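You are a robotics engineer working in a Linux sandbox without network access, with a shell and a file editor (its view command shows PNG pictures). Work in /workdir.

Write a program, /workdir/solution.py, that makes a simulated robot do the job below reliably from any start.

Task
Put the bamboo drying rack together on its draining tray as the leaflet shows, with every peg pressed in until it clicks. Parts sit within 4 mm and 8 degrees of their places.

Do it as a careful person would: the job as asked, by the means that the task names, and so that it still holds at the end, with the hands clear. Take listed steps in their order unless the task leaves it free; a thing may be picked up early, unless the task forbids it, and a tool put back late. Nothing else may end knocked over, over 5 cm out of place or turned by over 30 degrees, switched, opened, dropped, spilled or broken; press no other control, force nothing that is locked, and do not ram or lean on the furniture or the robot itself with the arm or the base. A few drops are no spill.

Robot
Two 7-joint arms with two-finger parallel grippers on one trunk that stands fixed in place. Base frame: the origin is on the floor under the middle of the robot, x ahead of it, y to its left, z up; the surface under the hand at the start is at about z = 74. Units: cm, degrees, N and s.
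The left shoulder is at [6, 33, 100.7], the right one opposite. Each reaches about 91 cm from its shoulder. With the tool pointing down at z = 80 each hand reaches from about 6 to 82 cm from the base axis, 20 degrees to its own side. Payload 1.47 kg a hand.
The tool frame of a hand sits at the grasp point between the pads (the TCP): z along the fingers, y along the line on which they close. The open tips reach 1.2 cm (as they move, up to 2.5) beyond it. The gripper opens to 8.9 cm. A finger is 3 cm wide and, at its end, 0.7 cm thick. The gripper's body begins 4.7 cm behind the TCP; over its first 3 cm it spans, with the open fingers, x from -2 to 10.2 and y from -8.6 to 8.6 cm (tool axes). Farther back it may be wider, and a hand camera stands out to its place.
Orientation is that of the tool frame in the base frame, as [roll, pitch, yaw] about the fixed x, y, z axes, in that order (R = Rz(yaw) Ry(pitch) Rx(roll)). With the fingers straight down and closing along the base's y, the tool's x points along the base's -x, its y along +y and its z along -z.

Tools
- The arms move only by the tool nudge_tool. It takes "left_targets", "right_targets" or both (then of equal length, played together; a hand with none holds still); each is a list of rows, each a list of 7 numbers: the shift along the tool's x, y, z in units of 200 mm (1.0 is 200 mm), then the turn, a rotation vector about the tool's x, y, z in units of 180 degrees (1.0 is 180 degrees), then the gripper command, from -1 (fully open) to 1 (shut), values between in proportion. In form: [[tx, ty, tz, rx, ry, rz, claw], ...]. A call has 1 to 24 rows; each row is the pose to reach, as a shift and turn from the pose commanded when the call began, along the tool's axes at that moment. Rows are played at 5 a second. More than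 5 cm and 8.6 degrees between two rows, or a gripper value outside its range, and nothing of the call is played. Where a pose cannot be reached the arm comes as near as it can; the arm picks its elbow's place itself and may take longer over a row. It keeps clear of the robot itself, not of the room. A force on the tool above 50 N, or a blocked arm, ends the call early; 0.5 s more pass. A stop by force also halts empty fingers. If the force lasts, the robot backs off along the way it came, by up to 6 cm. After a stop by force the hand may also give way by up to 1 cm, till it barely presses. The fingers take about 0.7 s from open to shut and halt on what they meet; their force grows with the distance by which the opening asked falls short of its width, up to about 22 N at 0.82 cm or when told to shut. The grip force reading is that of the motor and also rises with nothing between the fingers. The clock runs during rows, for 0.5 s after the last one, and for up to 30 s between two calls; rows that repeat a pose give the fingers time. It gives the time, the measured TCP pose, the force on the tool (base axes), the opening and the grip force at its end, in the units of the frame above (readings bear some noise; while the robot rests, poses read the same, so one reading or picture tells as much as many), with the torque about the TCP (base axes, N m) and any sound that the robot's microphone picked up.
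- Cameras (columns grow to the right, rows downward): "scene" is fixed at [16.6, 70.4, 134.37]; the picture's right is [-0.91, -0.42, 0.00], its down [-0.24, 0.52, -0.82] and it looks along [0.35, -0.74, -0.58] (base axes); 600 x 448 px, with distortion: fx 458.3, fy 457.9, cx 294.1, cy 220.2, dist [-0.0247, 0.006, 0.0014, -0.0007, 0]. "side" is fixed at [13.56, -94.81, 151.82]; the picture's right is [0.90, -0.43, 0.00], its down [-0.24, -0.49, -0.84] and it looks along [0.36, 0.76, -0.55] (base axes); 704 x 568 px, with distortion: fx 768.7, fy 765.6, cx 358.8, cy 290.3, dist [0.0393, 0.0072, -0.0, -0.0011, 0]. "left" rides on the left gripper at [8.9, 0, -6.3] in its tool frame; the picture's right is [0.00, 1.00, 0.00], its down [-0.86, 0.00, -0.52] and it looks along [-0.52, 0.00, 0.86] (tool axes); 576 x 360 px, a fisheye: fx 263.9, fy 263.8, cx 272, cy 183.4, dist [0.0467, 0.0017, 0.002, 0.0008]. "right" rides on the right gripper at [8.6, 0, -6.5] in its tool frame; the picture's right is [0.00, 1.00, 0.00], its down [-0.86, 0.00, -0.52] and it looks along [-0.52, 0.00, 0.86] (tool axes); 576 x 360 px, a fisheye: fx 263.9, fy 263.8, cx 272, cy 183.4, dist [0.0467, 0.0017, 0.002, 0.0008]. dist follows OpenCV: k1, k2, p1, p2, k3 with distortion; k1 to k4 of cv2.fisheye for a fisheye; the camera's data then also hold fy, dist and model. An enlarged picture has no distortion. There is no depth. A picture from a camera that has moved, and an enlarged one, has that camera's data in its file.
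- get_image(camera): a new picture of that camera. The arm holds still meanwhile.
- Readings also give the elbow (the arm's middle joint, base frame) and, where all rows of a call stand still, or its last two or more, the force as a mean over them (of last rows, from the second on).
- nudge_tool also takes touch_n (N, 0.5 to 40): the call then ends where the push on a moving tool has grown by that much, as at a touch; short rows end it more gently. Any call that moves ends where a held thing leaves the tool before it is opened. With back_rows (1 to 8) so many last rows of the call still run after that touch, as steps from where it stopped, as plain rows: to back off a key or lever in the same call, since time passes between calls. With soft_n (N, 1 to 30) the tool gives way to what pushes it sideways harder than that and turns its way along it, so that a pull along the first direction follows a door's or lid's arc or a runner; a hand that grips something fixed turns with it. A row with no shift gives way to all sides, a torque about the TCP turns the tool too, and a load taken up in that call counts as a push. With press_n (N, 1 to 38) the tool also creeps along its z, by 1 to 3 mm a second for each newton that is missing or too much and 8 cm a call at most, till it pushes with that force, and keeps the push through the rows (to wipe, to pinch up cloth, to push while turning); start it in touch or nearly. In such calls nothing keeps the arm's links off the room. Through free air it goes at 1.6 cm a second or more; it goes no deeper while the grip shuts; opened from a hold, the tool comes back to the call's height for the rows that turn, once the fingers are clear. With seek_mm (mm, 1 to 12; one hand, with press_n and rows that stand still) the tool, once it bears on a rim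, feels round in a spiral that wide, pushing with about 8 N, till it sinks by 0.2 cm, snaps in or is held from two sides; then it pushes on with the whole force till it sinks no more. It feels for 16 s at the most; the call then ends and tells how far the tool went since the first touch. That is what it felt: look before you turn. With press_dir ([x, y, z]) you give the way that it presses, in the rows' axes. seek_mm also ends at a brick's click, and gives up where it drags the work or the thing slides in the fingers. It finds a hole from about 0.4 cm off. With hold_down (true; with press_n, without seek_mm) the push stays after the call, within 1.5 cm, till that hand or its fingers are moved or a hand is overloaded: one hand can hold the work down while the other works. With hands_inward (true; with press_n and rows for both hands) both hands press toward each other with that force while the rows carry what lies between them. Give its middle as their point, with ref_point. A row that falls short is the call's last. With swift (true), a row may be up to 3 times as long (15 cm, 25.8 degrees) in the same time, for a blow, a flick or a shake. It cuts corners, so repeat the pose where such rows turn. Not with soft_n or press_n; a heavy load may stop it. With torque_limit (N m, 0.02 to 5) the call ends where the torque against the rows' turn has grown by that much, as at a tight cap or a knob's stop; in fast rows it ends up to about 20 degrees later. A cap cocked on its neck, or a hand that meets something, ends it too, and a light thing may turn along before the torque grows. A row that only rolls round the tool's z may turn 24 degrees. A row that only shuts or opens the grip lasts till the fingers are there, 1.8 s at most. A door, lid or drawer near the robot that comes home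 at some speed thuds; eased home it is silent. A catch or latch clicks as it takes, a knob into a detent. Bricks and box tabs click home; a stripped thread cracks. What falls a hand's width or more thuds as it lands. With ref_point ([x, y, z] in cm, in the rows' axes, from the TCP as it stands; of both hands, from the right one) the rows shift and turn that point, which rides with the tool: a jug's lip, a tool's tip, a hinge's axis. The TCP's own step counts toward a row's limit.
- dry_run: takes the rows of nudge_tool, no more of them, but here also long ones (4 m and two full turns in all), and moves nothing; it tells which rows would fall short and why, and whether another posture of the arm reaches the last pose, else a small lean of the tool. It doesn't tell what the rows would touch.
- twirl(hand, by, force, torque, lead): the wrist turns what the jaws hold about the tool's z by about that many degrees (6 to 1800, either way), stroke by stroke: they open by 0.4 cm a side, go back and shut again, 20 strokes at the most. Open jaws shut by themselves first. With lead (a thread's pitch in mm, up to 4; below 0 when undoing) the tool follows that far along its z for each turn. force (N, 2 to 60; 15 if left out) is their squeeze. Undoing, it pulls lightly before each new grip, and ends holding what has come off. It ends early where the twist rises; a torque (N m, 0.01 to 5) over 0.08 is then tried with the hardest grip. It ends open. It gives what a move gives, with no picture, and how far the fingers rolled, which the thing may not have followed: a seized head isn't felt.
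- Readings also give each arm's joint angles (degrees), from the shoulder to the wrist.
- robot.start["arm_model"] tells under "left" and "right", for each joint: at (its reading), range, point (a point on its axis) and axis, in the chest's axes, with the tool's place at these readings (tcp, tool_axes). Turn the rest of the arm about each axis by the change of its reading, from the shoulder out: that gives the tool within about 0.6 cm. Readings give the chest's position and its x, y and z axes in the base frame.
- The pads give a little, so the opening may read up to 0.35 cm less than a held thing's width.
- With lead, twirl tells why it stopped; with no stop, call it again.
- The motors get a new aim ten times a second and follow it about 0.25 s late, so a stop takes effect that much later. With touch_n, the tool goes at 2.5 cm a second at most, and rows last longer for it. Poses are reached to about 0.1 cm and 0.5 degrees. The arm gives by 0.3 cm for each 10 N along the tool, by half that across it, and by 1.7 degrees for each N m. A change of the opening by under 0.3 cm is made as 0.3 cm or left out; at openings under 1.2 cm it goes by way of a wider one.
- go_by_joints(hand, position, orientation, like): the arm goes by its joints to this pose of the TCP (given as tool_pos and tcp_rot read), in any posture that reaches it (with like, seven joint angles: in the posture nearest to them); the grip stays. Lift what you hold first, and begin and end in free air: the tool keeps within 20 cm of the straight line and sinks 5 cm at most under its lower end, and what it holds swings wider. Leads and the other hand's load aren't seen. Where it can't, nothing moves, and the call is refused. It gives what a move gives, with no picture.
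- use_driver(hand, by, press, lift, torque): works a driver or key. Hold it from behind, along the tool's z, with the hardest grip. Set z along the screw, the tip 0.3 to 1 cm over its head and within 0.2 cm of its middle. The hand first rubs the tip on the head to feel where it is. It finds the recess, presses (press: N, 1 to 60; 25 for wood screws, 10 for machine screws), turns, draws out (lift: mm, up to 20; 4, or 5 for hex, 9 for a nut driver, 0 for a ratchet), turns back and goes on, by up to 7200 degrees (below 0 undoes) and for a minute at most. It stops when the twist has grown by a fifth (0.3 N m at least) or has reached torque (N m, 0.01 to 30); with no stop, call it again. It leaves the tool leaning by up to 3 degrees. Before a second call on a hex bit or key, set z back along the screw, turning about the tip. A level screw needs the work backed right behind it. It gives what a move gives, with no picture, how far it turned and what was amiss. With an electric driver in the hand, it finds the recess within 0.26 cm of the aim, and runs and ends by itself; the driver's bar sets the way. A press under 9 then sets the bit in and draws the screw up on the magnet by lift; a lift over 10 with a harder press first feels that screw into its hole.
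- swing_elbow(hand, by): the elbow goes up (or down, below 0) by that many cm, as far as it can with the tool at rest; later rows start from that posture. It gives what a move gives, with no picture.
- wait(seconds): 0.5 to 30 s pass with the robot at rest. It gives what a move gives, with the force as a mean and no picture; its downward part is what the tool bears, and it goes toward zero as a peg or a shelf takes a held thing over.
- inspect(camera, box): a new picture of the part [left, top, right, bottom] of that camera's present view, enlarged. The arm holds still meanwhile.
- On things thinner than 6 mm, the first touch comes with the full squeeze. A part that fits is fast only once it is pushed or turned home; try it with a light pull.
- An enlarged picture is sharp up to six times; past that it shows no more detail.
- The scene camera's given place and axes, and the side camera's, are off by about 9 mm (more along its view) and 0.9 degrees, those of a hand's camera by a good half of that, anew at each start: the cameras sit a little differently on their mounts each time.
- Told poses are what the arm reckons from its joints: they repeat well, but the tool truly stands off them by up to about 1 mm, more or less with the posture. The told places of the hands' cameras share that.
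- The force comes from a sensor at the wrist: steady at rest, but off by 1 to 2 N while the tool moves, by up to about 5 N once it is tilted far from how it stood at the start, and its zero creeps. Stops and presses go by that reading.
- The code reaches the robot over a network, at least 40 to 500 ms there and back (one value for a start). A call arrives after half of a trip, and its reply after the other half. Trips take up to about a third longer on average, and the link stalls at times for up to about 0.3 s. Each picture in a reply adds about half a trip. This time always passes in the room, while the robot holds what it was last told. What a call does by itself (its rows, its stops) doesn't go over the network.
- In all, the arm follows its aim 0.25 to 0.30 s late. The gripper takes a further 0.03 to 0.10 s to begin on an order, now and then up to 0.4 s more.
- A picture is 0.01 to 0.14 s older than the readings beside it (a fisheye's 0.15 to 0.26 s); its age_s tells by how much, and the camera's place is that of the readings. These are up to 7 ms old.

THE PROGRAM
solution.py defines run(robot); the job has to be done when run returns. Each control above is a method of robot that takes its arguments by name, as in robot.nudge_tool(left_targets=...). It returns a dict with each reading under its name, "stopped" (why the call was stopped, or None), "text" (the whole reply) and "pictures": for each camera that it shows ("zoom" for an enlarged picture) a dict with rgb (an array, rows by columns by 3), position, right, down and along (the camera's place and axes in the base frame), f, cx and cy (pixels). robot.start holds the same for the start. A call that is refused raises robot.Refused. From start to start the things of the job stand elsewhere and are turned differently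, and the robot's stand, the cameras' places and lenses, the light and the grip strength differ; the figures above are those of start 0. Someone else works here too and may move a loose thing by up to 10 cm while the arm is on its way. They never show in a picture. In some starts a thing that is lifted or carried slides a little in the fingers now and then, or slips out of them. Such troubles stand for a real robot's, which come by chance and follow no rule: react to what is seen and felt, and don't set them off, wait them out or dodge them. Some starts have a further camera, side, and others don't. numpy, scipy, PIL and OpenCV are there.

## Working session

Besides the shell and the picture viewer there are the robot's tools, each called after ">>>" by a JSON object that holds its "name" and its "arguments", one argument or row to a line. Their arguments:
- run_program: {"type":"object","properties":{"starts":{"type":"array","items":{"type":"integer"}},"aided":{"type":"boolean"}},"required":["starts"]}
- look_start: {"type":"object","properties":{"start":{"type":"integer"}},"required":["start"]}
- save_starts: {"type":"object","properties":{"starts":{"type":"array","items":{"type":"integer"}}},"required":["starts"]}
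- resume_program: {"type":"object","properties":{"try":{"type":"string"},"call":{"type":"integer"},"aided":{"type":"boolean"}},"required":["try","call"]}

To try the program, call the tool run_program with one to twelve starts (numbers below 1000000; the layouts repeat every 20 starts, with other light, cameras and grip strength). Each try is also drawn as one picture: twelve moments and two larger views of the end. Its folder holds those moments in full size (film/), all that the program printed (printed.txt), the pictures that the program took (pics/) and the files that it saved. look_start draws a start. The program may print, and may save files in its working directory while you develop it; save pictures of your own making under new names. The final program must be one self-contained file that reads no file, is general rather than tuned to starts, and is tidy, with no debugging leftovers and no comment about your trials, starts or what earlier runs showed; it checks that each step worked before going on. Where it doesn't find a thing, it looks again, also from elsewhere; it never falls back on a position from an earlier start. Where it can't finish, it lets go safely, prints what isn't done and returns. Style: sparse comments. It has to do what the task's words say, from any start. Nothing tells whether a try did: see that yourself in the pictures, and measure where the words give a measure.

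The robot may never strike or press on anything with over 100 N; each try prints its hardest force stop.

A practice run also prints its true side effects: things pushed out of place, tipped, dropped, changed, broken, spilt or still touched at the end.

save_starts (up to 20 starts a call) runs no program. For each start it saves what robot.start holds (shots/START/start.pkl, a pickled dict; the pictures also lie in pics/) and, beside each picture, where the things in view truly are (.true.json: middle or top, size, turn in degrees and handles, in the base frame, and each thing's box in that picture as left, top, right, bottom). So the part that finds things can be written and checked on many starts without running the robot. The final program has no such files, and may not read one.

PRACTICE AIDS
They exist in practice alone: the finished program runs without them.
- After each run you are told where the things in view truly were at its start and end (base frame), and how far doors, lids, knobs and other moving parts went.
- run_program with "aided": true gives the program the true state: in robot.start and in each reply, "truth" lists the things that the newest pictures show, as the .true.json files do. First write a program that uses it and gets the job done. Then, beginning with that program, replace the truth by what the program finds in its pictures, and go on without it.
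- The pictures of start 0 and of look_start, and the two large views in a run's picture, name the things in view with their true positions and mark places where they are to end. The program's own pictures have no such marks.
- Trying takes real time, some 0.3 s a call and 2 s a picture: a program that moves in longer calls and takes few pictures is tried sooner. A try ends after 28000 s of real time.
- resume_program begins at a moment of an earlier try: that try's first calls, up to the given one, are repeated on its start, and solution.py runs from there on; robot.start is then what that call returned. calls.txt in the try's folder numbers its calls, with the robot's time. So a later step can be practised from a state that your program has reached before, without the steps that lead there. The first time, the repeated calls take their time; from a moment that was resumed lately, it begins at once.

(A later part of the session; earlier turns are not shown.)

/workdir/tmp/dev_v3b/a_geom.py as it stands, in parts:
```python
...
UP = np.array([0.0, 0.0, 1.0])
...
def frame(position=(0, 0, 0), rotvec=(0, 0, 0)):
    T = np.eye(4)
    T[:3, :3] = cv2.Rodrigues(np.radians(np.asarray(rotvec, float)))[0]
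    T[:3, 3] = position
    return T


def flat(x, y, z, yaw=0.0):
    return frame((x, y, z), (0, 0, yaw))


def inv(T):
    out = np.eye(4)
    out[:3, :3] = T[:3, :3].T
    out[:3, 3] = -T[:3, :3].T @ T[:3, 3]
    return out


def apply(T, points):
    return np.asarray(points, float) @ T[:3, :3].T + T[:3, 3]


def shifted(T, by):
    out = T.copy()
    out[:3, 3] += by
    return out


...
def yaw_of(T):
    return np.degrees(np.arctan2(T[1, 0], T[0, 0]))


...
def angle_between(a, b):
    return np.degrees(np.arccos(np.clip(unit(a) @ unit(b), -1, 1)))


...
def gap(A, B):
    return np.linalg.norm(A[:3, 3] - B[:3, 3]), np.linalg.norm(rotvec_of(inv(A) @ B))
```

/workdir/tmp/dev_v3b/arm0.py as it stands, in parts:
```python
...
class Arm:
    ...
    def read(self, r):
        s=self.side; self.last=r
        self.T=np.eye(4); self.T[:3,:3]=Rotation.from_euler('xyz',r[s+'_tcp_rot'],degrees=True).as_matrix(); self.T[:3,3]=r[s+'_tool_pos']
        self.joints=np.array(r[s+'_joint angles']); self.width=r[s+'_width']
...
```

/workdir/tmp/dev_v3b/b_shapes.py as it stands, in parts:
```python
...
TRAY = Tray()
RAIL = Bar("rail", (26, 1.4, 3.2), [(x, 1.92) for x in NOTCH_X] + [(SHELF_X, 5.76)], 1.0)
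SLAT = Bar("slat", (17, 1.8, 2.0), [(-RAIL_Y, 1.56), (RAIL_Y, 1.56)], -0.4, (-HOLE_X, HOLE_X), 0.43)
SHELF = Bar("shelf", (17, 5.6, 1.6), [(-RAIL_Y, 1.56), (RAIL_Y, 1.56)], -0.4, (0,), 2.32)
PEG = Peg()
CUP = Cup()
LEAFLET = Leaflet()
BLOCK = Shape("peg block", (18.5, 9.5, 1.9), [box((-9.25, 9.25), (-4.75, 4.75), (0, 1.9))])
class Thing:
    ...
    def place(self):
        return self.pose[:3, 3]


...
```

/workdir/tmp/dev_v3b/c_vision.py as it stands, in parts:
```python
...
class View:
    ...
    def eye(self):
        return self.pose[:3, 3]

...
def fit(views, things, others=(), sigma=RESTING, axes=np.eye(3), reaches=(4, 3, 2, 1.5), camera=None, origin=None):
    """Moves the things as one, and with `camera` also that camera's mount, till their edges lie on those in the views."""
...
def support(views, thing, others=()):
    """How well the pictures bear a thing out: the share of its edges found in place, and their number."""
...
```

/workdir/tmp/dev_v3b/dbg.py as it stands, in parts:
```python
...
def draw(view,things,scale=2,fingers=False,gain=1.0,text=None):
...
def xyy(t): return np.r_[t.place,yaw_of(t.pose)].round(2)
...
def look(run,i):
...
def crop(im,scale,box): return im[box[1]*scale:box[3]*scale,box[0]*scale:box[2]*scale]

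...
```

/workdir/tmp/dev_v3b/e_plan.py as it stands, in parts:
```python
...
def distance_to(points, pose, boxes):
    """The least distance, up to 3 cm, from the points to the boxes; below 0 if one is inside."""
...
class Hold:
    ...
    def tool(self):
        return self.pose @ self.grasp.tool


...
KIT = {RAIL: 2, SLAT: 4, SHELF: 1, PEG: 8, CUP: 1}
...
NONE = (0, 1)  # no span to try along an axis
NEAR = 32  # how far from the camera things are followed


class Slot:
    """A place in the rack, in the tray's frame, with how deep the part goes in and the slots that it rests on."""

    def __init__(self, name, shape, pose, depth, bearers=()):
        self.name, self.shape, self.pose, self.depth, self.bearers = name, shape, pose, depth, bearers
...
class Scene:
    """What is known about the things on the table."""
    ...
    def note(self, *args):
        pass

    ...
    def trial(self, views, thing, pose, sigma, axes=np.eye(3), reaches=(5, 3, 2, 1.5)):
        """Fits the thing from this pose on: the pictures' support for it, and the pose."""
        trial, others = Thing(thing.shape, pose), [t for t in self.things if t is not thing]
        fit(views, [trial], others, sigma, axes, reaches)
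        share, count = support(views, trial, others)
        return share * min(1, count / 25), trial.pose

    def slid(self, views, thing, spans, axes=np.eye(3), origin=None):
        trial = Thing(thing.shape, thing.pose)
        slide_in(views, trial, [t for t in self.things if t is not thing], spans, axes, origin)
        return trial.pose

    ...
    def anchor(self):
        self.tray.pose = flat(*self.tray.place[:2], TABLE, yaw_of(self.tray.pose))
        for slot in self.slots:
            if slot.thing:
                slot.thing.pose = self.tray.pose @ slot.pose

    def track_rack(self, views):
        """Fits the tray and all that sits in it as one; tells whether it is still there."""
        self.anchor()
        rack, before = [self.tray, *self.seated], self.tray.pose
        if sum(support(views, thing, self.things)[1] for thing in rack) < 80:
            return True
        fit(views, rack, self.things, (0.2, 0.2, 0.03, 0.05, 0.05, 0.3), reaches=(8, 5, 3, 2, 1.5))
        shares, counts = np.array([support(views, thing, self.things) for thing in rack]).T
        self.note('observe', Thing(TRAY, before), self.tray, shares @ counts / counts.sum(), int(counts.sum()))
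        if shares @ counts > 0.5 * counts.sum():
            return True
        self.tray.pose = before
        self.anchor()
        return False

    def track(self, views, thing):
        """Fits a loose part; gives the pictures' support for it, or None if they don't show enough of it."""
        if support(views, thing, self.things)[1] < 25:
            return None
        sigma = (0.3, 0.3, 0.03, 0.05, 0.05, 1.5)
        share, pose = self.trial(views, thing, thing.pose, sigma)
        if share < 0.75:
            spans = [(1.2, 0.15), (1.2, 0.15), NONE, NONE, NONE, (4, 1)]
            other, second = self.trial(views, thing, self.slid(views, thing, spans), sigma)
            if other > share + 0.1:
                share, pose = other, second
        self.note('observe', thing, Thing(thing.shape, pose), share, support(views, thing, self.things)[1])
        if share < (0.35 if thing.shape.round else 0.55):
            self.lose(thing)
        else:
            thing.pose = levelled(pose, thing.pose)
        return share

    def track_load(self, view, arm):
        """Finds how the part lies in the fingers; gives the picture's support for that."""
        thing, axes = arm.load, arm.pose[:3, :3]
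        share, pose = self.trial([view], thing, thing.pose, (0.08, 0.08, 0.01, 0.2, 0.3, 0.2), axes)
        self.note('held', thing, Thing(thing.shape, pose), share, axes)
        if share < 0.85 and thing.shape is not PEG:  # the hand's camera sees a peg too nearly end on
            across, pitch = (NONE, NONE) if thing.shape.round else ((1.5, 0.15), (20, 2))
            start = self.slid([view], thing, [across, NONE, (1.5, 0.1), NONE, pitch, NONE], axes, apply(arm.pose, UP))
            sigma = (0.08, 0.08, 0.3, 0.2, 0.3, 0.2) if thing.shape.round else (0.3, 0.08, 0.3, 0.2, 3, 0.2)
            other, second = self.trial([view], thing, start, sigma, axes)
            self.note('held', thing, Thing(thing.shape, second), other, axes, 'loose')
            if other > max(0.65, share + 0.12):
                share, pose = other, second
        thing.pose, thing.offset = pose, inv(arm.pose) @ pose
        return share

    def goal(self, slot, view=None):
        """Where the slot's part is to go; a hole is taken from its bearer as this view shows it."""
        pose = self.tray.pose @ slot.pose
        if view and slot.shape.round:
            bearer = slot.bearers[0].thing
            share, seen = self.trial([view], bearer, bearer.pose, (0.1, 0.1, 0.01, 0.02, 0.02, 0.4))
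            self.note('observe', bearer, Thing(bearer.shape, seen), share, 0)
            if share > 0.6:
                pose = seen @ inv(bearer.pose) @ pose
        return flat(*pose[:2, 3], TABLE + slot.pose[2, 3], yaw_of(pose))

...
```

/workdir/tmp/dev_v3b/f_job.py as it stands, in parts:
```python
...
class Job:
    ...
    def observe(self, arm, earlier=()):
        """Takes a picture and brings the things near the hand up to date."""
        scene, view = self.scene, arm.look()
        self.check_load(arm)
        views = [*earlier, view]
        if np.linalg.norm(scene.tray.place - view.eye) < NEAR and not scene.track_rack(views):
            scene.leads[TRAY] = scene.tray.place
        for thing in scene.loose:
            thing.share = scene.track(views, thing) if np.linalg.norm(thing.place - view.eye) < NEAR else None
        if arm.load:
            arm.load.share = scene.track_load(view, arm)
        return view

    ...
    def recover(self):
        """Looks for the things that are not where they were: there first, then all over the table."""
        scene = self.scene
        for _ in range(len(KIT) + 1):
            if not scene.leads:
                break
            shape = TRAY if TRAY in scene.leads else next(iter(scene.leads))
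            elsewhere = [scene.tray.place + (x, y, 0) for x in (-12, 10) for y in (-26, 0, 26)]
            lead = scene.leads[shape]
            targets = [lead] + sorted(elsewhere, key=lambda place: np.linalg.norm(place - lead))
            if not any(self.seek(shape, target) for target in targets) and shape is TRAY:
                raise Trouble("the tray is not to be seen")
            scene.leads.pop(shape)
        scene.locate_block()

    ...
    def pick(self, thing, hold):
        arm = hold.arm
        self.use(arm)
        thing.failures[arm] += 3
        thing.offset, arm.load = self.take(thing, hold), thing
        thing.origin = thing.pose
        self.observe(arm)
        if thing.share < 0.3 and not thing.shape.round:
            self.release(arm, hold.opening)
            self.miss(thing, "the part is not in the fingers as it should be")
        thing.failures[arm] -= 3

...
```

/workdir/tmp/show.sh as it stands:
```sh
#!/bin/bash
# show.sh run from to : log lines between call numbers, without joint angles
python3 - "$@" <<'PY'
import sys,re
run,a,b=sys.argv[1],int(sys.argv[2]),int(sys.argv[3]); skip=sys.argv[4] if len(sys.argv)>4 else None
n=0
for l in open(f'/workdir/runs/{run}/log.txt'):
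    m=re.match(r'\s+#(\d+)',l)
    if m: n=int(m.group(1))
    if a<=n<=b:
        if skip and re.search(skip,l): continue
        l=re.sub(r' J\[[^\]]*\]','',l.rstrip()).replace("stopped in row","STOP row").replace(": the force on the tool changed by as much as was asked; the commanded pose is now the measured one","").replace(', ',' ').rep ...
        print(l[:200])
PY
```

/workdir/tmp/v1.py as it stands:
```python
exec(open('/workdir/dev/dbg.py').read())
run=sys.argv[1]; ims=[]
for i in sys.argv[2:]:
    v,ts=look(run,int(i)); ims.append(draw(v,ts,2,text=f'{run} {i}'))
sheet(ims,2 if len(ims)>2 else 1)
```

```bash
cd /workdir; tmp/show.sh 015_start115 122 160 'ob peg|#.* r [0-9]' | cut -c1-160;  grep -h "ob.* tray" runs/015_start115/log.txt | grep -o 's[01]\.[0-9]*/[0-9]*' | tr '\n' ' '; python tmp/v1.py 015_start115 37
```

```text
  #122 look 35 miss [-0.04 -0.0 0.01]
   ob tray at [55.25 6.37 73.98] d[0.06 -0.03 -0.02 -0.02 -0.02 0.09] s0.88/1023
   verify cup shelf 0.98 [0.01 0.04 0.01 0.01 0.01 0.03]
== far peg of slat 1
  #123 t309 l 17r  p[37.91 42.02 106.03] F[-0.4 -0.4 0.1] w8.89 g0
 plan right peg [47.3 -14.2 79.2] face0 c1.8 tips[-0.4 0.0 1.1] (30.4 -69 ln19) o2.8
  #125 look 36 miss [0.0 -0.0 0.0]
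   ob peg at [47.3 -14.25 79.15] d[-0.04 -0.03 0.0 0.0 -0.0 0.0] s0.97/73 TRUE-est[0.1 0.05 -0.05] tilt0
   ob peg at [46.82 -18.75 79.15] d[-0.03 -0.06 0.0 0.0 0.0 -0.0] s0.99/73 TRUE-est[0.08 0.05 -0.05] tilt0
   ob peg at [42.88 -13.75 79.15] d[0.03 0.09 0.0 -0.0 0.0 0.0] s0.94/70 TRUE-est[0.22 0.05 -0.05] tilt0
   ob peg at [42.38 -18.28 79.15] d[0.8 -0.56 -0.0 0.0 0.0 -0.0] s0.93/68 TRUE-est[0.22 0.08 -0.05] tilt0
   ob peg at [38.42 -13.23 79.15] d[-0.08 0.17 0.0 -0.0 0.0 0.0] s0.86/67 TRUE-est[0.28 0.03 -0.05] tilt0
   ob peg at [37.95 -17.8 79.15] d[-0.03 0.07 -0.0 0.0 0.0 -0.0] s0.97/32 TRUE-est[0.25 0.1 -0.05] tilt0
   ob peg at [34.01 -12.74 79.15] d[-0.01 0.13 0.0 0.0 -0.0 -0.0] s0.85/48 TRUE-est[0.29 0.04 -0.05] tilt0
   ob cup at [59.19 -14.3 79.0] d[0.1 0.15 0.0 -0.0 -0.0 -0.0] s1.00/51 TRUE-est[0.01 -0.0 -0.0] tilt0
   turnabout peg 0.97 0
  #128 look 37 miss [-0.04 -0.04 0.04]
   ob tray at [55.15 6.55 74.15] d[-0.1 0.18 0.15 -0.01 0.02 -0.26] s0.75/401
   ob peg at [46.66 -18.75 79.15] d[-0.16 -0.0 0.0 0.0 0.0 -0.0] s0.89/66 TRUE-est[0.24 0.05 -0.05] tilt0
   ob peg at [42.27 -18.23 79.15] d[-0.11 0.05 0.0 0.0 -0.0 -0.0] s0.67/35 TRUE-est[0.33 0.03 -0.05] tilt0
   ob cup at [59.31 -14.08 79.01] d[0.12 0.21 0.01 0.0 0.0 0.0] s0.97/34 TRUE-est[-0.11 -0.22 -0.01] tilt0
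   held peg at [47.3 -14.23 79.15] d[-0.01 -0.01 -0.0 -0.01 0.01 -0.0] s0.25 TRUE-est[0.1 -0.07 0.05] tilt0
  #130 look 38 miss [0.0 -0.04 0.01]
   ob tray at [55.36 6.18 74.03] d[0.22 -0.36 0.03 0.01 0.0 0.66] s0.46/586
   held peg at [58.2 17.04 84.46] d[-0.02 0.02 -0.0 0.0 0.04 0.0] s0.40 TRUE-est[-0.0 0.06 -0.16] tilt0
TROUBLE in place: the tray is not where it was
 SET DOWN
  #136 look 39 miss [-0.02 -0.01 -0.01]
   ob peg at [47.16 -14.32 79.09] d[-0.05 -0.06 0.0 -0.0 -0.0 0.0] s0.97/73 TRUE-est[0.14 0.02 0.01] tilt0
   ob peg at [46.72 -18.79 79.15] d[0.06 -0.03 0.0 0.0 0.0 0.0] s0.99/73 TRUE-est[0.18 -0.01 -0.05] tilt0
   ob peg at [42.83 -13.79 79.15] d[-0.05 -0.04 0.0 -0.0 0.0 -0.0] s0.89/69 TRUE-est[0.17 -0.01 -0.05] tilt0
   ob peg at [42.3 -18.29 79.15] d[0.03 -0.06 0.0 0.0 0.0 -0.0] s0.91/71 TRUE-est[0.2 0.09 -0.05] tilt0
   ob peg at [38.38 -13.25 79.15] d[-0.05 -0.02 0.0 0.0 -0.0 -0.0] s0.87/69 TRUE-est[0.32 -0.05 -0.05] tilt0
   ob peg at [38.1 -17.74 79.15] d[0.16 0.05 -0.0 -0.0 0.0 0.0] s0.88/39 TRUE-est[-0.0 0.04 -0.05] tilt0
   ob peg at [33.48 -17.28 79.15] d[-0.03 0.1 0.0 0.0 -0.0 0.0] s1.00/25 TRUE-est[0.32 0.08 -0.05] tilt0
   ob peg at [33.95 -12.71 79.15] d[-0.06 0.03 0.0 -0.0 -0.0 -0.0] s0.97/48 TRUE-est[0.35 -0.09 -0.05] tilt0
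   ob cup at [59.14 -14.27 79.0] d[-0.17 -0.19 -0.0 0.0 -0.0 -0.0] s1.00/33 TRUE-est[0.06 -0.03 0.0] tilt0
== far peg of slat 1
 SEEK tray [55.1 6.5 74.0]
  #138 t346 l 12r  p[53.91 7.22 92.08] F[-0.5 -0.1 0.3] w8.89 g0
  #139 look 40 miss [-0.01 -0.02 -0.05]
   ob tray at [55.24 6.38 74.05] d[0.09 -0.17 0.05 -0.01 -0.01 0.27] s0.90/1301
   ob peg at [47.22 -14.34 79.09] d[0.05 -0.02 -0.0 0.0 0.0 -0.0] s1.00/43 TRUE-est[0.08 0.04 0.01] tilt0
  #140 t351 l 16r  p[54.98 5.17 92.07] F[-0.6 -0.3 -0.1] w8.89 g0
  #141 look 41 miss [0.06 0.01 -0.07]
   ob tray at [55.24 6.36 74.06] d[-0.0 -0.02 0.06 0.05 -0.01 0.01] s0.90/2508
  #142 t356 l 15r  p[55.6 6.34 92.11] F[-0.2 0.1 0.2] w8.89 g0
  #143 t360 l 15r  p[56.22 7.5 92.11] F[-0.1 0.0 0.0] w8.89 g0
  #144 look 42 miss [-0.01 0.04 -0.03]
   ob tray at [55.25 6.36 74.05] d[0.01 -0.0 0.05 0.0 -0.0 -0.0] s0.90/3788
   ob peg at [47.26 -14.31 79.09] d[0.04 0.04 0.0 0.0 0.0 -0.0] s1.00/79 TRUE-est[0.04 0.01 0.01] tilt0
   ob peg at [46.81 -18.75 79.15] d[0.09 0.03 -0.0 -0.0 -0.0 0.0] s1.00/79 TRUE-est[0.09 -0.05 -0.05] tilt0
   ob peg at [42.99 -13.77 79.15] d[0.17 0.02 0.0 0.0 0.0 -0.0] s0.95/92 TRUE-est[0.01 -0.03 -0.05] tilt0
   ob peg at [42.43 -18.26 79.15] d[0.13 0.03 -0.0 0.0 0.0 -0.0] s0.99/79 TRUE-est[0.07 0.06 -0.05] tilt0
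   ob peg at [38.44 -13.39 79.15] d[0.06 -0.14 0.0 0.0 0.0 -0.0] s0.85/52 TRUE-est[0.26 0.09 -0.05] tilt0
   ob peg at [38.04 -17.79 79.15] d[-0.06 -0.05 -0.0 0.0 0.0 -0.0] s0.90/74 TRUE-est[0.06 0.09 -0.05] tilt0
   ob peg at [34.05 -12.87 79.15] d[0.1 -0.17 -0.0 0.0 0.0 -0.0] s0.84/57 TRUE-est[0.25 0.07 -0.05] tilt0
   ob cup at [59.22 -14.19 79.02] d[0.08 0.08 0.02 -0.0 0.0 -0.0] s0.76/83 TRUE-est[-0.02 -0.11 -0.02] tilt0
  #145 t369 l 22r  p[53.92 5.94 92.14] F[-0.5 0.0 0.0] w8.89 g0
  #146 look 43 miss [0.04 -0.01 -0.01]
   ob tray at [55.24 6.35 74.04] d[-0.01 -0.01 0.04 0.01 -0.01 -0.02] s0.89/5106
   ob cup at [59.13 -14.28 79.01] d[-0.09 -0.09 0.01 0.0 -0.0 0.0] s0.87/153 TRUE-est[0.07 -0.02 -0.01] tilt0
   ob tray at [55.24 6.35 74.04] d[-0.0 -0.0 0.04 0.01 -0.01 -0.0] s0.90/5106
  #147 t380 l 18r  p[37.94 42.07 106.04] F[-0.4 -0.2 0.1] w8.89 g0
 plan right peg [46.8 -18.8 79.2] face0 c1.8 tips[-0.4 0.0 1.1] (36.1 -38 ln19) o2.8
  #149 look 44 miss [-0.01 -0.01 -0.04]
   ob peg at [47.19 -14.29 79.09] d[-0.07 0.02 0.0 -0.0 0.0 -0.0] s1.00/73 TRUE-est[0.11 -0.01 0.01] tilt0
   ob peg at [46.76 -18.78 79.15] d[-0.05 -0.03 0.0 -0.0 0.0 0.0] s0.97/73 TRUE-est[0.14 -0.02 -0.05] tilt0
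   ob peg at [42.87 -13.76 79.15] d[-0.12 0.0 0.0 -0.0 0.0 -0.0] s0.97/73 TRUE-est[0.13 -0.04 -0.05] tilt0
   ob peg at [42.33 -18.25 79.15] d[-0.1 0.0 0.0 -0.0 -0.0 0.0] s0.87/70 TRUE-est[0.17 0.05 -0.05] tilt0
   ob peg at [38.41 -13.21 79.15] d[-0.03 0.18 0.0 -0.0 0.0 0.0] s0.91/64 TRUE-est[0.29 -0.09 -0.05] tilt0
   ob peg at [37.92 -17.75 79.15] d[-0.12 0.04 0.0 -0.0 -0.0 -0.0] s0.90/69 TRUE-est[0.18 0.05 -0.05] tilt0
   ob peg at [33.51 -17.24 79.15] d[0.03 0.04 0.0 -0.0 0.0 0.0] s0.90/35 TRUE-est[0.29 0.04 -0.05] tilt0
   ob peg at [34.12 -12.77 79.15] d[0.07 0.1 0.0 -0.0 0.0 -0.0] s0.90/49 TRUE-est[0.18 -0.03 -0.05] tilt0
   ob cup at [59.16 -14.21 79.0] d[0.03 0.07 0.0 -0.0 0.0 -0.0] s1.00/33 TRUE-est[0.04 -0.09 -0.0] tilt0
   turnabout peg 0.97 0
  #152 look 45 miss [-0.05 -0.0 0.04]
   ob tray at [55.05 6.66 74.02] d[-0.19 0.32 0.02 -0.01 0.01 -0.27] s0.64/238
   ob peg at [47.08 -14.15 79.09] d[-0.11 0.13 0.0 -0.0 0.0 -0.0] s0.93/64 TRUE-est[0.22 -0.15 0.01] tilt0
   held peg at [46.71 -18.75 79.13] d[-0.06 -0.02 -0.0 -0.01 0.1 -0.0] s0.62 TRUE-est[0.19 -0.05 0.07] tilt1
  #154 look 46 miss [-0.04 0.0 -0.02]
   ob tray at [55.23 6.19 74.09] d[0.17 -0.47 0.09 0.04 0.01 0.49] s0.78/573
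   held peg at [58.03 17.3 84.43] d[0.04 0.01 0.0 -0.01 -0.07 -0.0] s0.22 TRUE-est[0.07 0.1 0.17] tilt1
   ob slat at [55.23 16.8 77.3] d[0.07 0.01 0.0 -0.0 0.0 0.14] s0.97/0 TRUE-est[0.17 0.1 -0.1] tilt0
   SPOIL 0 290
   short 0.74 [0.0 0.0] [0.03 -0.03]
   pressed True 0.8 [0.8 0.7 11.1] [-0.03 0.03]
s1.00/103 s1.00/119 s1.00/132 s0.82/341 s0.91/323 s0.87/459 s0.88/609 s0.85/617 s0.88/755 s0.85/85 s0.85/736 s0.85/824 s0.86/856 s0.83/957 s0.92/641 s0.88/1023 s0.75/401 s0.46/586 s0.90/1301 s0.90/2508 s0.90/3788 s0.89/5106 s0.90/5106 s0.64/238 s0.78/573 s0.94/737 s0.70/406 s0.44/889 s0.91/1326 s0.89/2526 s0.90/3835 s0.91/5200 s0.91/5200 s0.87/91 s0.43/934 s0.91/1335 s0.90/2513 s0.90/3823 s0.90/5188 s0.90/5188 s0.74/905 s0.80/1024 s0.78/185 s0.80/1080 s0.82/1106 s0.78/1042 s0.82/431 s0.84/1098 s0.77/874 s0.79/1039 
```

```bash
cd /workdir; python - <<'E'
def rep(a,b):
    global s
    assert s.count(a)==1,(s.count(a),a)
    s=s.replace(a,b)
p='dev/e_plan.py'; s=open(p).read()
a=s.index('    def track_rack('); b=s.index('    def track(self')
s=s[:a]+'''    def track_rack(self, views):
        """Fits the tray and all that sits in it as one; tells whether it is still there."""
        self.anchor()
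        rack, before = [self.tray, *self.seated], self.tray.pose
        if sum(support(views, thing, self.things)[1] for thing in rack) < 80:
            return TRAY not in self.leads
        best, poses = 0, None
        for x, y in ((0, 0), (1, 1), (1, -1), (-1, 1), (-1, -1)):
            self.tray.pose = shifted(before, (0.3 * x, 0.3 * y, 0))
            self.anchor()
            fit(views, rack, self.things, (0.2, 0.2, 0.03, 0.05, 0.05, 0.3), reaches=(8, 5, 3, 2, 1.5))
            shares, counts = np.array([support(views, thing, self.things) for thing in rack]).T
            share = shares @ counts / max(counts.sum(), 1)
            self.note('observe', Thing(TRAY, before), self.tray, share, int(counts.sum()))
            if share > best:
                best, poses = share, [thing.pose for thing in rack]
            if best > 0.72:
                break
        self.tray.pose = before
        self.anchor()
        # A glance from the side tells that the rack is there, but not well where.
        if best > 0.5 and min(np.linalg.norm((view.tool[:3, 3] - before[:3, 3])[:2]) for view in views) < 15:
            for thing, pose in zip(rack, poses):
                thing.pose = pose
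        return best > 0.5

'''+s[b:]
a=s.index('    def track_load('); b=s.index('    def goal(self')
s=s[:a]+'''    def track_load(self, view, arm):
        """Finds how the part lies in the fingers; gives the picture's support for that."""
        thing, axes = arm.load, arm.pose[:3, :3]
        share, pose = self.trial([view], thing, thing.pose, (0.08, 0.08, 0.01, 0.2, 0.3, 0.2), axes)
        self.note('held', thing, Thing(thing.shape, pose), share, axes)
        axes, pads = thing.pose[:3, :3], apply(arm.pose, UP)
        for spans, sigma in SLIDES[thing.shape] if share < 0.9 else ():
            other, second = self.trial([view], thing, self.slid([view], thing, spans, axes, pads), sigma, axes)
            self.note('held', thing, Thing(thing.shape, second), other, axes, 'loose')
            if other > max(0.6, share + 0.1):
                share, pose = other, second
        thing.pose, thing.offset = pose, inv(arm.pose) @ pose
        return share

'''+s[b:]
rep('''NEAR = 32  # how far from the camera things are followed
''','''NEAR = 32  # how far from the camera things are followed
# How a part may have slid in the fingers: spans to try and the freedom of the fit. A peg is seen too nearly end on.
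BAR_SLIDES = [([(10, 0.2)] + [NONE] * 5, (0.3, 0.08, 0.01, 0.2, 0.3, 0.2)),
              ([(1.5, 0.15), NONE, (1.5, 0.1), NONE, (20, 2), NONE], (0.3, 0.08, 0.3, 0.2, 3, 0.2))]
SLIDES = {RAIL: BAR_SLIDES, SLAT: BAR_SLIDES, SHELF: BAR_SLIDES, PEG: [],
          CUP: [([NONE, NONE, (1.5, 0.1), NONE, NONE, NONE], (0.08, 0.08, 0.3, 0.2, 0.2, 0.2))]}
''')
open(p,'w').write(s)
p='dev/f_job.py'; s=open(p).read()
rep('''        if np.linalg.norm(scene.tray.place - view.eye) < NEAR and not scene.track_rack(views):
            scene.leads[TRAY] = scene.tray.place
''','''        if np.linalg.norm(scene.tray.place - view.eye) < NEAR:
            if scene.track_rack(views):
                scene.leads.pop(TRAY, None)
            else:
                scene.leads[TRAY] = scene.tray.place
''')
rep('''            scene.leads.pop(shape)
''','''            scene.leads.pop(shape, None)
''')
rep('''        if thing.share < 0.3 and not thing.shape.round:
''','''        if not thing.shape.round and (thing.share < 0.5 or gap(thing.pose, thing.origin)[0] > 1.5):
''')
open(p,'w').write(s)
E
cat > tmp/t30.py <<'E'
exec(open('/workdir/dev/dbg.py').read())
def scene_of(run,i):
    v,ts=look(run,i); S=Scene(); S.tray=ts[0]
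    S.obstacles={t.shape:t for t in ts if t.shape in (LEAFLET,BLOCK)}; S.parts=[t for t in ts if t.shape in KIT]
    for t in S.parts:
        if t.placed:
            sl=min((s for s in S.slots if s.shape is t.shape),key=lambda s:np.linalg.norm((S.tray.pose@s.pose)[:3,3]-t.place)); sl.thing=t
    return v,S
class A: pass
def held(v,S):
    a=A(); a.pose=v.tool
    a.load=min((t for t in S.parts if not t.placed),key=lambda t:distance_to(apply(v.tool,[(0,0,1.5)]),t.pose,t.shape.boxes)); return a
E
cat > tmp/t31.py <<'E'
exec(open('/workdir/tmp/t30.py').read())
v,S=scene_of('015_start115',38); t=time.time(); print(S.track_rack([v]),xyy(S.tray),time.time()-t)
for run,i in (('015_start104',9),('015_start104',13),('015_start118',13),('015_start118',17),('015_start100',21),('015_start102',33),('015_start115',9),('015_start104',17)):
    out=[]
    for d in (0,-7,-4.4,-2,-.8,.8,2,4.4,7):
        v,S=scene_of(run,i); a=held(v,S); P=a.load.pose.copy(); a.load.pose=P@frame((d,0,0))
        s=S.track_load(v,a); e=apply(inv(P),a.load.place); out.append(f'{s:.2f}:{e[0]:.1f},{e[2]:.1f}')
    print(run,i,a.load.shape.name,' '.join(out))
E
export OMP_NUM_THREADS=1; python tmp/t31.py
```

```text
False [ 55.15   6.55  74.   -90.12] 3.161623477935791
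015_start104 9 rail 0.81:-0.1,-0.1 0.84:-0.1,-0.0 0.84:-0.1,-0.0 0.84:-0.1,-0.0 0.84:-0.1,-0.0 0.84:-0.1,-0.0 0.84:-0.1,-0.0 0.84:-0.1,-0.0 0.84:-0.1,-0.0
015_start104 13 rail 0.81:-0.1,0.0 0.82:-0.2,0.0 0.82:-0.2,0.0 0.82:-0.2,0.0 0.82:-0.2,0.0 0.82:-0.2,0.0 0.82:-0.2,0.0 0.74:4.2,0.0 0.82:-0.2,0.0
015_start118 13 rail 0.72:-0.0,-0.0 0.38:-7.1,-0.0 0.78:0.1,0.0 0.78:0.1,0.0 0.78:0.1,0.0 0.78:0.1,0.0 0.78:0.1,0.0 0.78:0.1,0.0 0.78:0.1,0.0
015_start118 17 slat 0.98:0.0,-0.0 0.98:0.0,-0.0 0.98:0.0,-0.0 0.98:0.0,-0.0 0.98:0.0,-0.0 0.98:0.0,-0.0 0.98:0.0,-0.0 0.98:0.0,-0.0 0.98:0.0,-0.0
015_start100 21 slat 0.93:0.0,0.0 0.92:0.0,0.0 0.92:0.0,0.0 0.92:0.0,0.0 0.92:0.0,0.0 0.92:0.0,0.0 0.92:0.0,0.0 0.92:0.0,0.0 0.92:0.0,0.0
015_start102 33 shelf 0.97:-0.0,0.0 0.97:-0.0,0.0 0.97:-0.0,0.0 0.97:-0.0,0.0 0.97:-0.0,0.0 0.97:-0.0,0.0 0.97:-0.0,0.0 0.97:-0.0,0.0 0.97:-0.0,0.0
015_start115 9 rail 0.81:-0.0,0.0 0.81:-0.0,0.0 0.81:-0.0,0.0 0.81:-0.0,0.0 0.81:-0.0,0.0 0.81:-0.0,0.0 0.81:-0.0,0.0 0.79:4.3,0.0 0.81:-0.0,0.0
015_start104 17 slat 0.81:-6.6,-0.0 0.81:-6.6,-0.0 0.81:-6.6,-0.0 0.81:-6.6,-0.0 0.81:-6.6,-0.0 0.81:-6.6,-0.0 0.81:-6.6,-0.0 0.11:4.4,0.0 0.10:7.0,-0.0
```

```bash
cd /workdir; cat > tmp/t32.py <<'E'
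exec(open('/workdir/tmp/t30.py').read())
v,S=scene_of('015_start115',38); S.tray.pose=flat(55.25,6.36,74,-89.85); S.anchor()
S.note=lambda k,a,b,s,n:print(xyy(b),b.place[2].round(2),round(s,2),n)
print(S.track_rack([v]))
cv2.imwrite('tmp/a.png',draw(v,S.things,2))
E
export OMP_NUM_THREADS=1; python tmp/t32.py; grep -E "SURVEY" runs/015_start115/log.txt | sed 's/.*cams//'; tmp/show.sh 015_start115 129 129
```

```text
[ 55.37   6.18  74.03 -89.41] 74.03 0.47 589
[ 55.37   6.18  74.03 -89.41] 74.03 0.46 589
[ 55.38   6.17  74.02 -89.4 ] 74.02 0.47 589
[ 55.37   6.18  74.03 -89.43] 74.03 0.47 588
[ 55.37   6.17  74.02 -89.43] 74.02 0.48 588
False
 [([-0.26, 0.21, -0.09, 0.03, 0.26, 0.06], [0.88, 0.93, 0.97]), ([0.06, -0.55, 0.57, 0.09, 0.47, -0.28], [0.97, 0.93, 0.94])]
  #129 t326 r 19r  p[58.15 16.63 87.88] F[0.2 -0.6 -0.3] w1.29 g28
```

View /workdir/tmp/a.png

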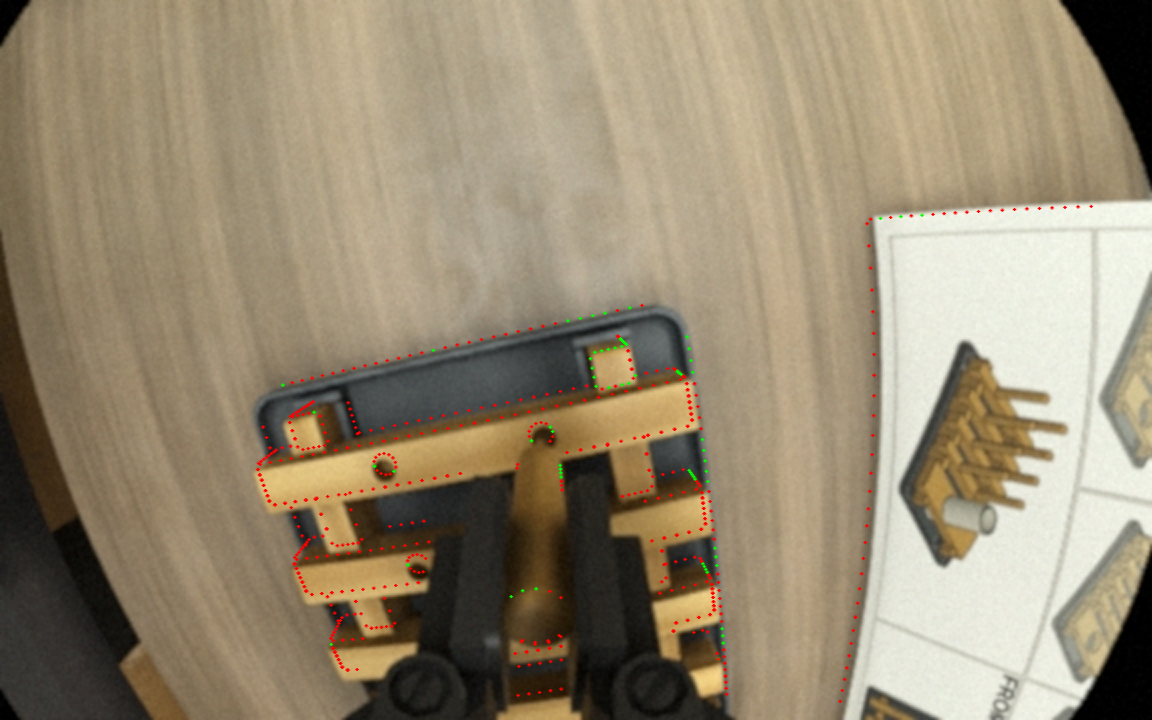

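```bash
cd /workdir; cat > tmp/t32.py <<'E'
exec(open('/workdir/tmp/t30.py').read())
v,S=scene_of('015_start115',38); S.tray.pose=flat(55.25,6.36,74,-89.85); S.anchor()
rack=[S.tray,*S.seated]
for sig in ((0.2, 0.2, 0.03, 0.05, 0.05, 0.3),(0.2,0.2,0.3,0.5,0.5,0.3)):
    S.tray.pose=flat(55.25,6.36,74,-89.85); S.anchor()
    fit([v],rack,S.things,sig,reaches=(8,5,3,2,1.5)); print(err(S.tray.pose),[np.round(support([v],t,S.things),2).tolist() for t in rack])
    for t in rack:
        s,p=S.trial([v],t,t.pose,(0.1,0.1,0.01,0.02,0.02,0.4)); print('  ',t.shape.name,round(s,2),(p[:3,3]-t.place).round(2),round(yaw_of(p)-yaw_of(t.pose),2))
cv2.imwrite('tmp/a.png',crop(draw(v,S.things,4),4,(110,140,390,360)))
E
export OMP_NUM_THREADS=1; python tmp/t32.py
```

```text
[ 55.37   6.18  74.03   0.01   0.01 -89.41] [[0.63, 93.0], [0.8, 55.0], [0.18, 56.0], [0.6, 174.0], [0.14, 104.0], [0.34, 79.0], [0.57, 28.0], [0.0, 0.0]]
   tray 0.63 [-0.01  0.07 -0.  ] -0.2
   rail 0.84 [0.04 0.05 0.  ] 0.11
   rail 0.74 [-0.2   0.07  0.  ] 0.5
   slat 0.61 [0.01 0.   0.  ] -0.04
   slat 0.59 [ 0.13 -0.13  0.  ] -0.03
   slat 0.48 [ 0.07 -0.23  0.  ] -0.07
   slat 0.57 [-0. -0. -0.] 0.01
   shelf 0.0 [0. 0. 0.] 0.0
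[ 55.3    6.31  74.54  -0.45   0.48 -89.78] [[0.88, 92.0], [0.88, 50.0], [0.98, 54.0], [0.98, 172.0], [0.89, 107.0], [0.87, 80.0], [0.93, 27.0], [0.0, 0.0]]
   tray 0.8 [-0.04 -0.   -0.  ] -0.01
   rail 0.96 [0.   0.08 0.  ] 0.16
   rail 0.89 [-0.01  0.05  0.  ] 0.04
   slat 0.98 [ 0.02  0.   -0.  ] 0.16
   slat 0.99 [ 0.06 -0.02 -0.  ] 0.03
   slat 0.9 [ 0.   -0.04 -0.  ] -0.23
   slat 0.84 [-0.04 -0.01 -0.  ] 0.01
   shelf 0.0 [0. 0. 0.] 0.0
```

```bash
cd /workdir; cat > tmp/t33.py <<'E'
exec(open('/workdir/tmp/t30.py').read())
for run in sys.argv[1:]:
    look(run,0); L=_looks[run]
    for side in ('right','left'):
        idx=[i for i,l in enumerate(L) if i>8 and l['side']==side and sum(p for _,_,p in l['things'])>=2 and np.linalg.norm((l['tool'][:3,3]-l['things'][0][1][:3,3])[:2])<13]
        if not idx: continue
        E=[]
        for i in idx[::max(1,len(idx)//4)][:4]:
            v,S=scene_of(run,i); rack=[S.tray,*S.seated]; S.anchor(); p=S.tray.pose
            fit([v],rack,S.things,(0.3,0.3,0.5,0.5,0.5,0.3),reaches=(8,5,3,2,1.5))
            near=apply(v.pose,(0,0,18)); d=apply(S.tray.pose@inv(p),near)-near
            E.append(f'{d[2]:.2f}')
        V=[look(run,i)[0] for i in range(8) if L[i]['side']==side]; cam=V[0].camera; cam.error=v.camera.error.copy()
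        for w in V: w.camera=cam
        t=Thing(TRAY,L[8]['things'][0][1].copy()); fit(V,[t],camera=cam,reaches=(3,2,1.5,1.5))
        print(run,side,'cal',err(v.camera.error),'again',err(cam.error),'tray z',t.place[2].round(2),[round(support([w],t)[0],2) for w in V],'near dz',*E)
E
export OMP_NUM_THREADS=1; (python tmp/t33.py 015_start{115,100,104,118} > tmp/o1 &  python tmp/t33.py 015_start102 014_start{108,111,112} 013_start109 > tmp/o2; wait); cat tmp/o1 tmp/o2 | sed 's/  */ /g'
```

```text
015_start115 right cal [ 0.06 -0.55 0.57 0.09 0.47 -0.28] again [ 0.06 -0.55 0.57 0.09 0.47 -0.27] tray z 74.0 [np.float32(0.99), np.float32(0.99), np.float32(0.99), np.float32(1.0)] near dz 0.50 0.45 0.26 0.21
015_start115 left cal [-0.26 0.21 -0.09 0.03 0.26 0.06] again [-0.27 0.21 -0.08 0.03 0.27 0.05] tray z 74.0 [np.float32(1.0), np.float32(1.0), np.float32(1.0), np.float32(1.0)] near dz -0.15 0.03 0.06 0.00
015_start100 right cal [ 0.08 0.3 -0.43 0.29 -0.32 0.08] again [ 0.08 0.31 -0.44 0.29 -0.32 0.08] tray z 74.0 [np.float32(1.0), np.float32(1.0), np.float32(1.0), np.float32(1.0)] near dz 0.02 -0.02 0.01 0.02
015_start100 left cal [ 0.43 0.08 0.05 0.16 -0.01 -0.02] again [ 0.43 0.08 0.04 0.16 -0.01 -0.02] tray z 74.0 [np.float32(1.0), np.float32(1.0), np.float32(1.0), np.float32(1.0)] near dz -0.02 0.00 0.03 0.01
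015_start104 right cal [-0.28 0.38 -0.19 -0.33 -0.37 -0.18] again [-0.28 0.38 -0.2 -0.33 -0.37 -0.17] tray z 74.0 [np.float32(1.0), np.float32(1.0), np.float32(1.0), np.float32(1.0)] near dz 0.07 0.01 0.07 -0.16
015_start104 left cal [ 0.21 -0.16 0.64 0.39 0.23 0.09] again [ 0.21 -0.16 0.63 0.39 0.22 0.08] tray z 74.01 [np.float32(0.97), np.float32(1.0), np.float32(0.99), np.float32(1.0)] near dz -0.08 0.07 -0.06 -0.17
015_start118 right cal [-0.07 0.42 -0.25 0.33 -0.45 -0.15] again [-0.07 0.42 -0.25 0.33 -0.44 -0.15] tray z 73.99 [np.float32(1.0), np.float32(1.0), np.float32(1.0), np.float32(1.0)] near dz 0.10 0.14 -0.01 -0.06
015_start118 left cal [ 0.07 -0.04 -0.12 -0.52 0.25 0.04] again [ 0.07 -0.04 -0.12 -0.52 0.25 0.04] tray z 73.99 [np.float32(1.0), np.float32(1.0), np.float32(1.0), np.float32(1.0)] near dz 0.00 -0.04 -0.06 -0.10
015_start102 right cal [ 0.94 0.69 -0.23 0.19 0.13 -0.3 ] again [ 0.94 0.69 -0.24 0.19 0.13 -0.28] tray z 74.0 [np.float32(1.0), np.float32(0.99), np.float32(1.0), np.float32(1.0)] near dz 0.02 0.05 0.04 0.06
015_start102 left cal [ 0.37 0.23 -0.05 -0.24 -0.07 0.3 ] again [ 0.37 0.23 -0.05 -0.24 -0.07 0.29] tray z 74.01 [np.float32(1.0), np.float32(1.0), np.float32(1.0), np.float32(1.0)] near dz -0.01 -0.04 -0.02 -0.10
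014_start108 right cal [-0.25 0.01 -1.01 0.06 -0.13 0.03] again [-0.24 0.01 -1.01 0.05 -0.13 0.06] tray z 74.0 [np.float32(1.0), np.float32(1.0), np.float32(1.0), np.float32(1.0)] near dz -0.02 -0.13 -0.05 0.00
014_start108 left cal [-0.15 0.09 -0.34 0.09 -0.01 0.02] again [-0.15 0.1 -0.34 0.1 -0.01 0.02] tray z 74.0 [np.float32(1.0), np.float32(0.99), np.float32(1.0), np.float32(1.0)] near dz 0.02 0.05 -0.00 -0.01
014_start111 right cal [ 0.35 -0.23 1.03 0.12 0.27 0.3 ] again [ 0.35 -0.22 1.03 0.13 0.26 0.3 ] tray z 74.01 [np.float32(1.0), np.float32(1.0), np.float32(1.0), np.float32(1.0)] near dz 0.01 -0.02 -0.05 0.01
014_start111 left cal [-0.04 0.37 1.11 0.6 0.43 -1.01] again [-0.04 0.37 1.11 0.6 0.43 -1.01] tray z 74.01 [np.float32(1.0), np.float32(1.0), np.float32(1.0), np.float32(1.0)] near dz 0.01 -0.02 0.11 0.02
014_start112 right cal [-0.6 0.21 -0.27 -0.32 0.27 -0.32] again [-0.59 0.2 -0.26 -0.32 0.27 -0.3 ] tray z 73.99 [np.float32(1.0), np.float32(1.0), np.float32(1.0), np.float32(1.0)] near dz -0.03 -0.06 -0.11 -0.06
014_start112 left cal [ 0.69 0.42 -0.32 -0.38 0.14 0.34] again [ 0.69 0.42 -0.31 -0.38 0.14 0.34] tray z 73.98 [np.float32(1.0), np.float32(1.0), np.float32(1.0), np.float32(1.0)] near dz 0.04 -0.06 -0.02 -0.01
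013_start109 right cal [ 0.09 0.22 -0.84 -0.07 -0.48 -0.39] again [ 0.09 0.22 -0.84 -0.07 -0.49 -0.36] tray z 74.0 [np.float32(1.0), np.float32(1.0), np.float32(1.0), np.float32(1.0)] near dz -0.01 0.04 -0.05 -0.04
013_start109 left cal [ 0.13 0.29 -0.06 0.47 0.45 -0.44] again [ 0.13 0.29 -0.06 0.48 0.45 -0.42] tray z 74.0 [np.float32(1.0), np.float32(1.0), np.float32(1.0), np.float32(1.0)] near dz -0.08 0.01 -0.00 0.02
```

```bash
cd /workdir; cat > tmp/t34.py <<'E'
exec(open('/workdir/tmp/t30.py').read())
run=sys.argv[1]; look(run,0); L=_looks[run]
for i,l in enumerate(L):
    if i>8 and l['side']==sys.argv[2] and np.linalg.norm((l['tool'][:3,3]-l['things'][0][1][:3,3])[:2])<13:
        v,S=scene_of(run,i); S.tray.pose=flat(55.3,6.4,74,-90); S.anchor(); rack=[S.tray,*S.seated]; p=S.tray.pose
        fit([v],rack,S.things,(0.3,0.3,0.5,0.5,0.5,0.3),reaches=(8,5,3,2,1.5))
        e=inv(v.told)@p@inv(S.tray.pose)@v.pose
        print(i,'h',(v.eye[2]-74).round(0),'lean',angle_between(v.tool[:3,2],-UP).round(),'yaw',yaw_of(v.tool).round(),'cam',err(e),'age',v.lens.get('age_s'), np.mean([support([v],t,S.things)[0] for t in rack[:3]]).round(2))
print({k:x for k,x in v.lens.items() if k!='rgb'})
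E
export OMP_NUM_THREADS=1; python tmp/t34.py 015_start115 right | sed 's/  */ /g'
```

```text
14 h 17.0 lean 0.0 yaw -90.0 cam [-0.25 -0.42 0.84 -0.19 0.56 -0.75] age 0.226 0.9
15 h 21.0 lean 1.0 yaw -90.0 cam [-0.06 -0.52 0.76 -0.32 0.22 -0.25] age 0.242 0.92
38 h 22.0 lean 20.0 yaw 78.0 cam [-0.12 -0.69 1.05 0.21 1.01 0.03] age 0.223 0.9
46 h 22.0 lean 20.0 yaw 78.0 cam [-0.05 -0.66 0.75 0.37 1.01 0.01] age 0.219 0.88
52 h 21.0 lean 10.0 yaw 78.0 cam [-0.02 -0.6 0.99 0.52 0.77 0.02] age 0.233 0.81
60 h 21.0 lean 10.0 yaw 66.0 cam [ 0.02 -0.57 0.98 0.6 0.7 0.03] age 0.218 0.83
68 h 21.0 lean 10.0 yaw 78.0 cam [ 0.03 -0.49 0.69 0.67 0.84 0.13] age 0.242 0.88
71 h 20.0 lean 0.0 yaw 54.0 cam [ 0.07 -0.52 0.71 0.63 0.56 0.05] age 0.248 0.77
74 h 21.0 lean 10.0 yaw -17.0 cam [-0.02 -0.54 0.83 0.26 0.31 -0.17] age 0.234 0.71
77 h 20.0 lean 1.0 yaw -18.0 cam [ 0.01 -0.63 0.74 0.15 0.25 -0.2 ] age 0.241 0.74
80 h 20.0 lean 0.0 yaw -30.0 cam [-0.07 -0.55 0.82 0.28 0.44 -0.18] age 0.224 0.81
83 h 20.0 lean 1.0 yaw -30.0 cam [ 0. -0.63 0.77 0.11 0.31 -0.19] age 0.221 0.73
86 h 21.0 lean 0.0 yaw -30.0 cam [ 0.08 -0.55 0.81 0.29 0.15 -0.29] age 0.239 0.73
87 h 23.0 lean 0.0 yaw -30.0 cam [ 0.08 -0.45 0.8 0.41 0.16 -0.23] age 0.248 0.79
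{'position': array([62.67, -6.74, 98.01]), 'right': array([-0.505, -0.863, -0.001]), 'down': array([-0.74 , 0.432, 0.516]), 'along': array([-0.445, 0.262, -0.857]), 'f': 263.9, 'cx': 272.0, 'cy': 183.4, 'fy': 263.8, 'dist': array([0.047, 0.002, 0.002, 0.001]), 'model': 'fisheye', 'age_s': 0.248}
```

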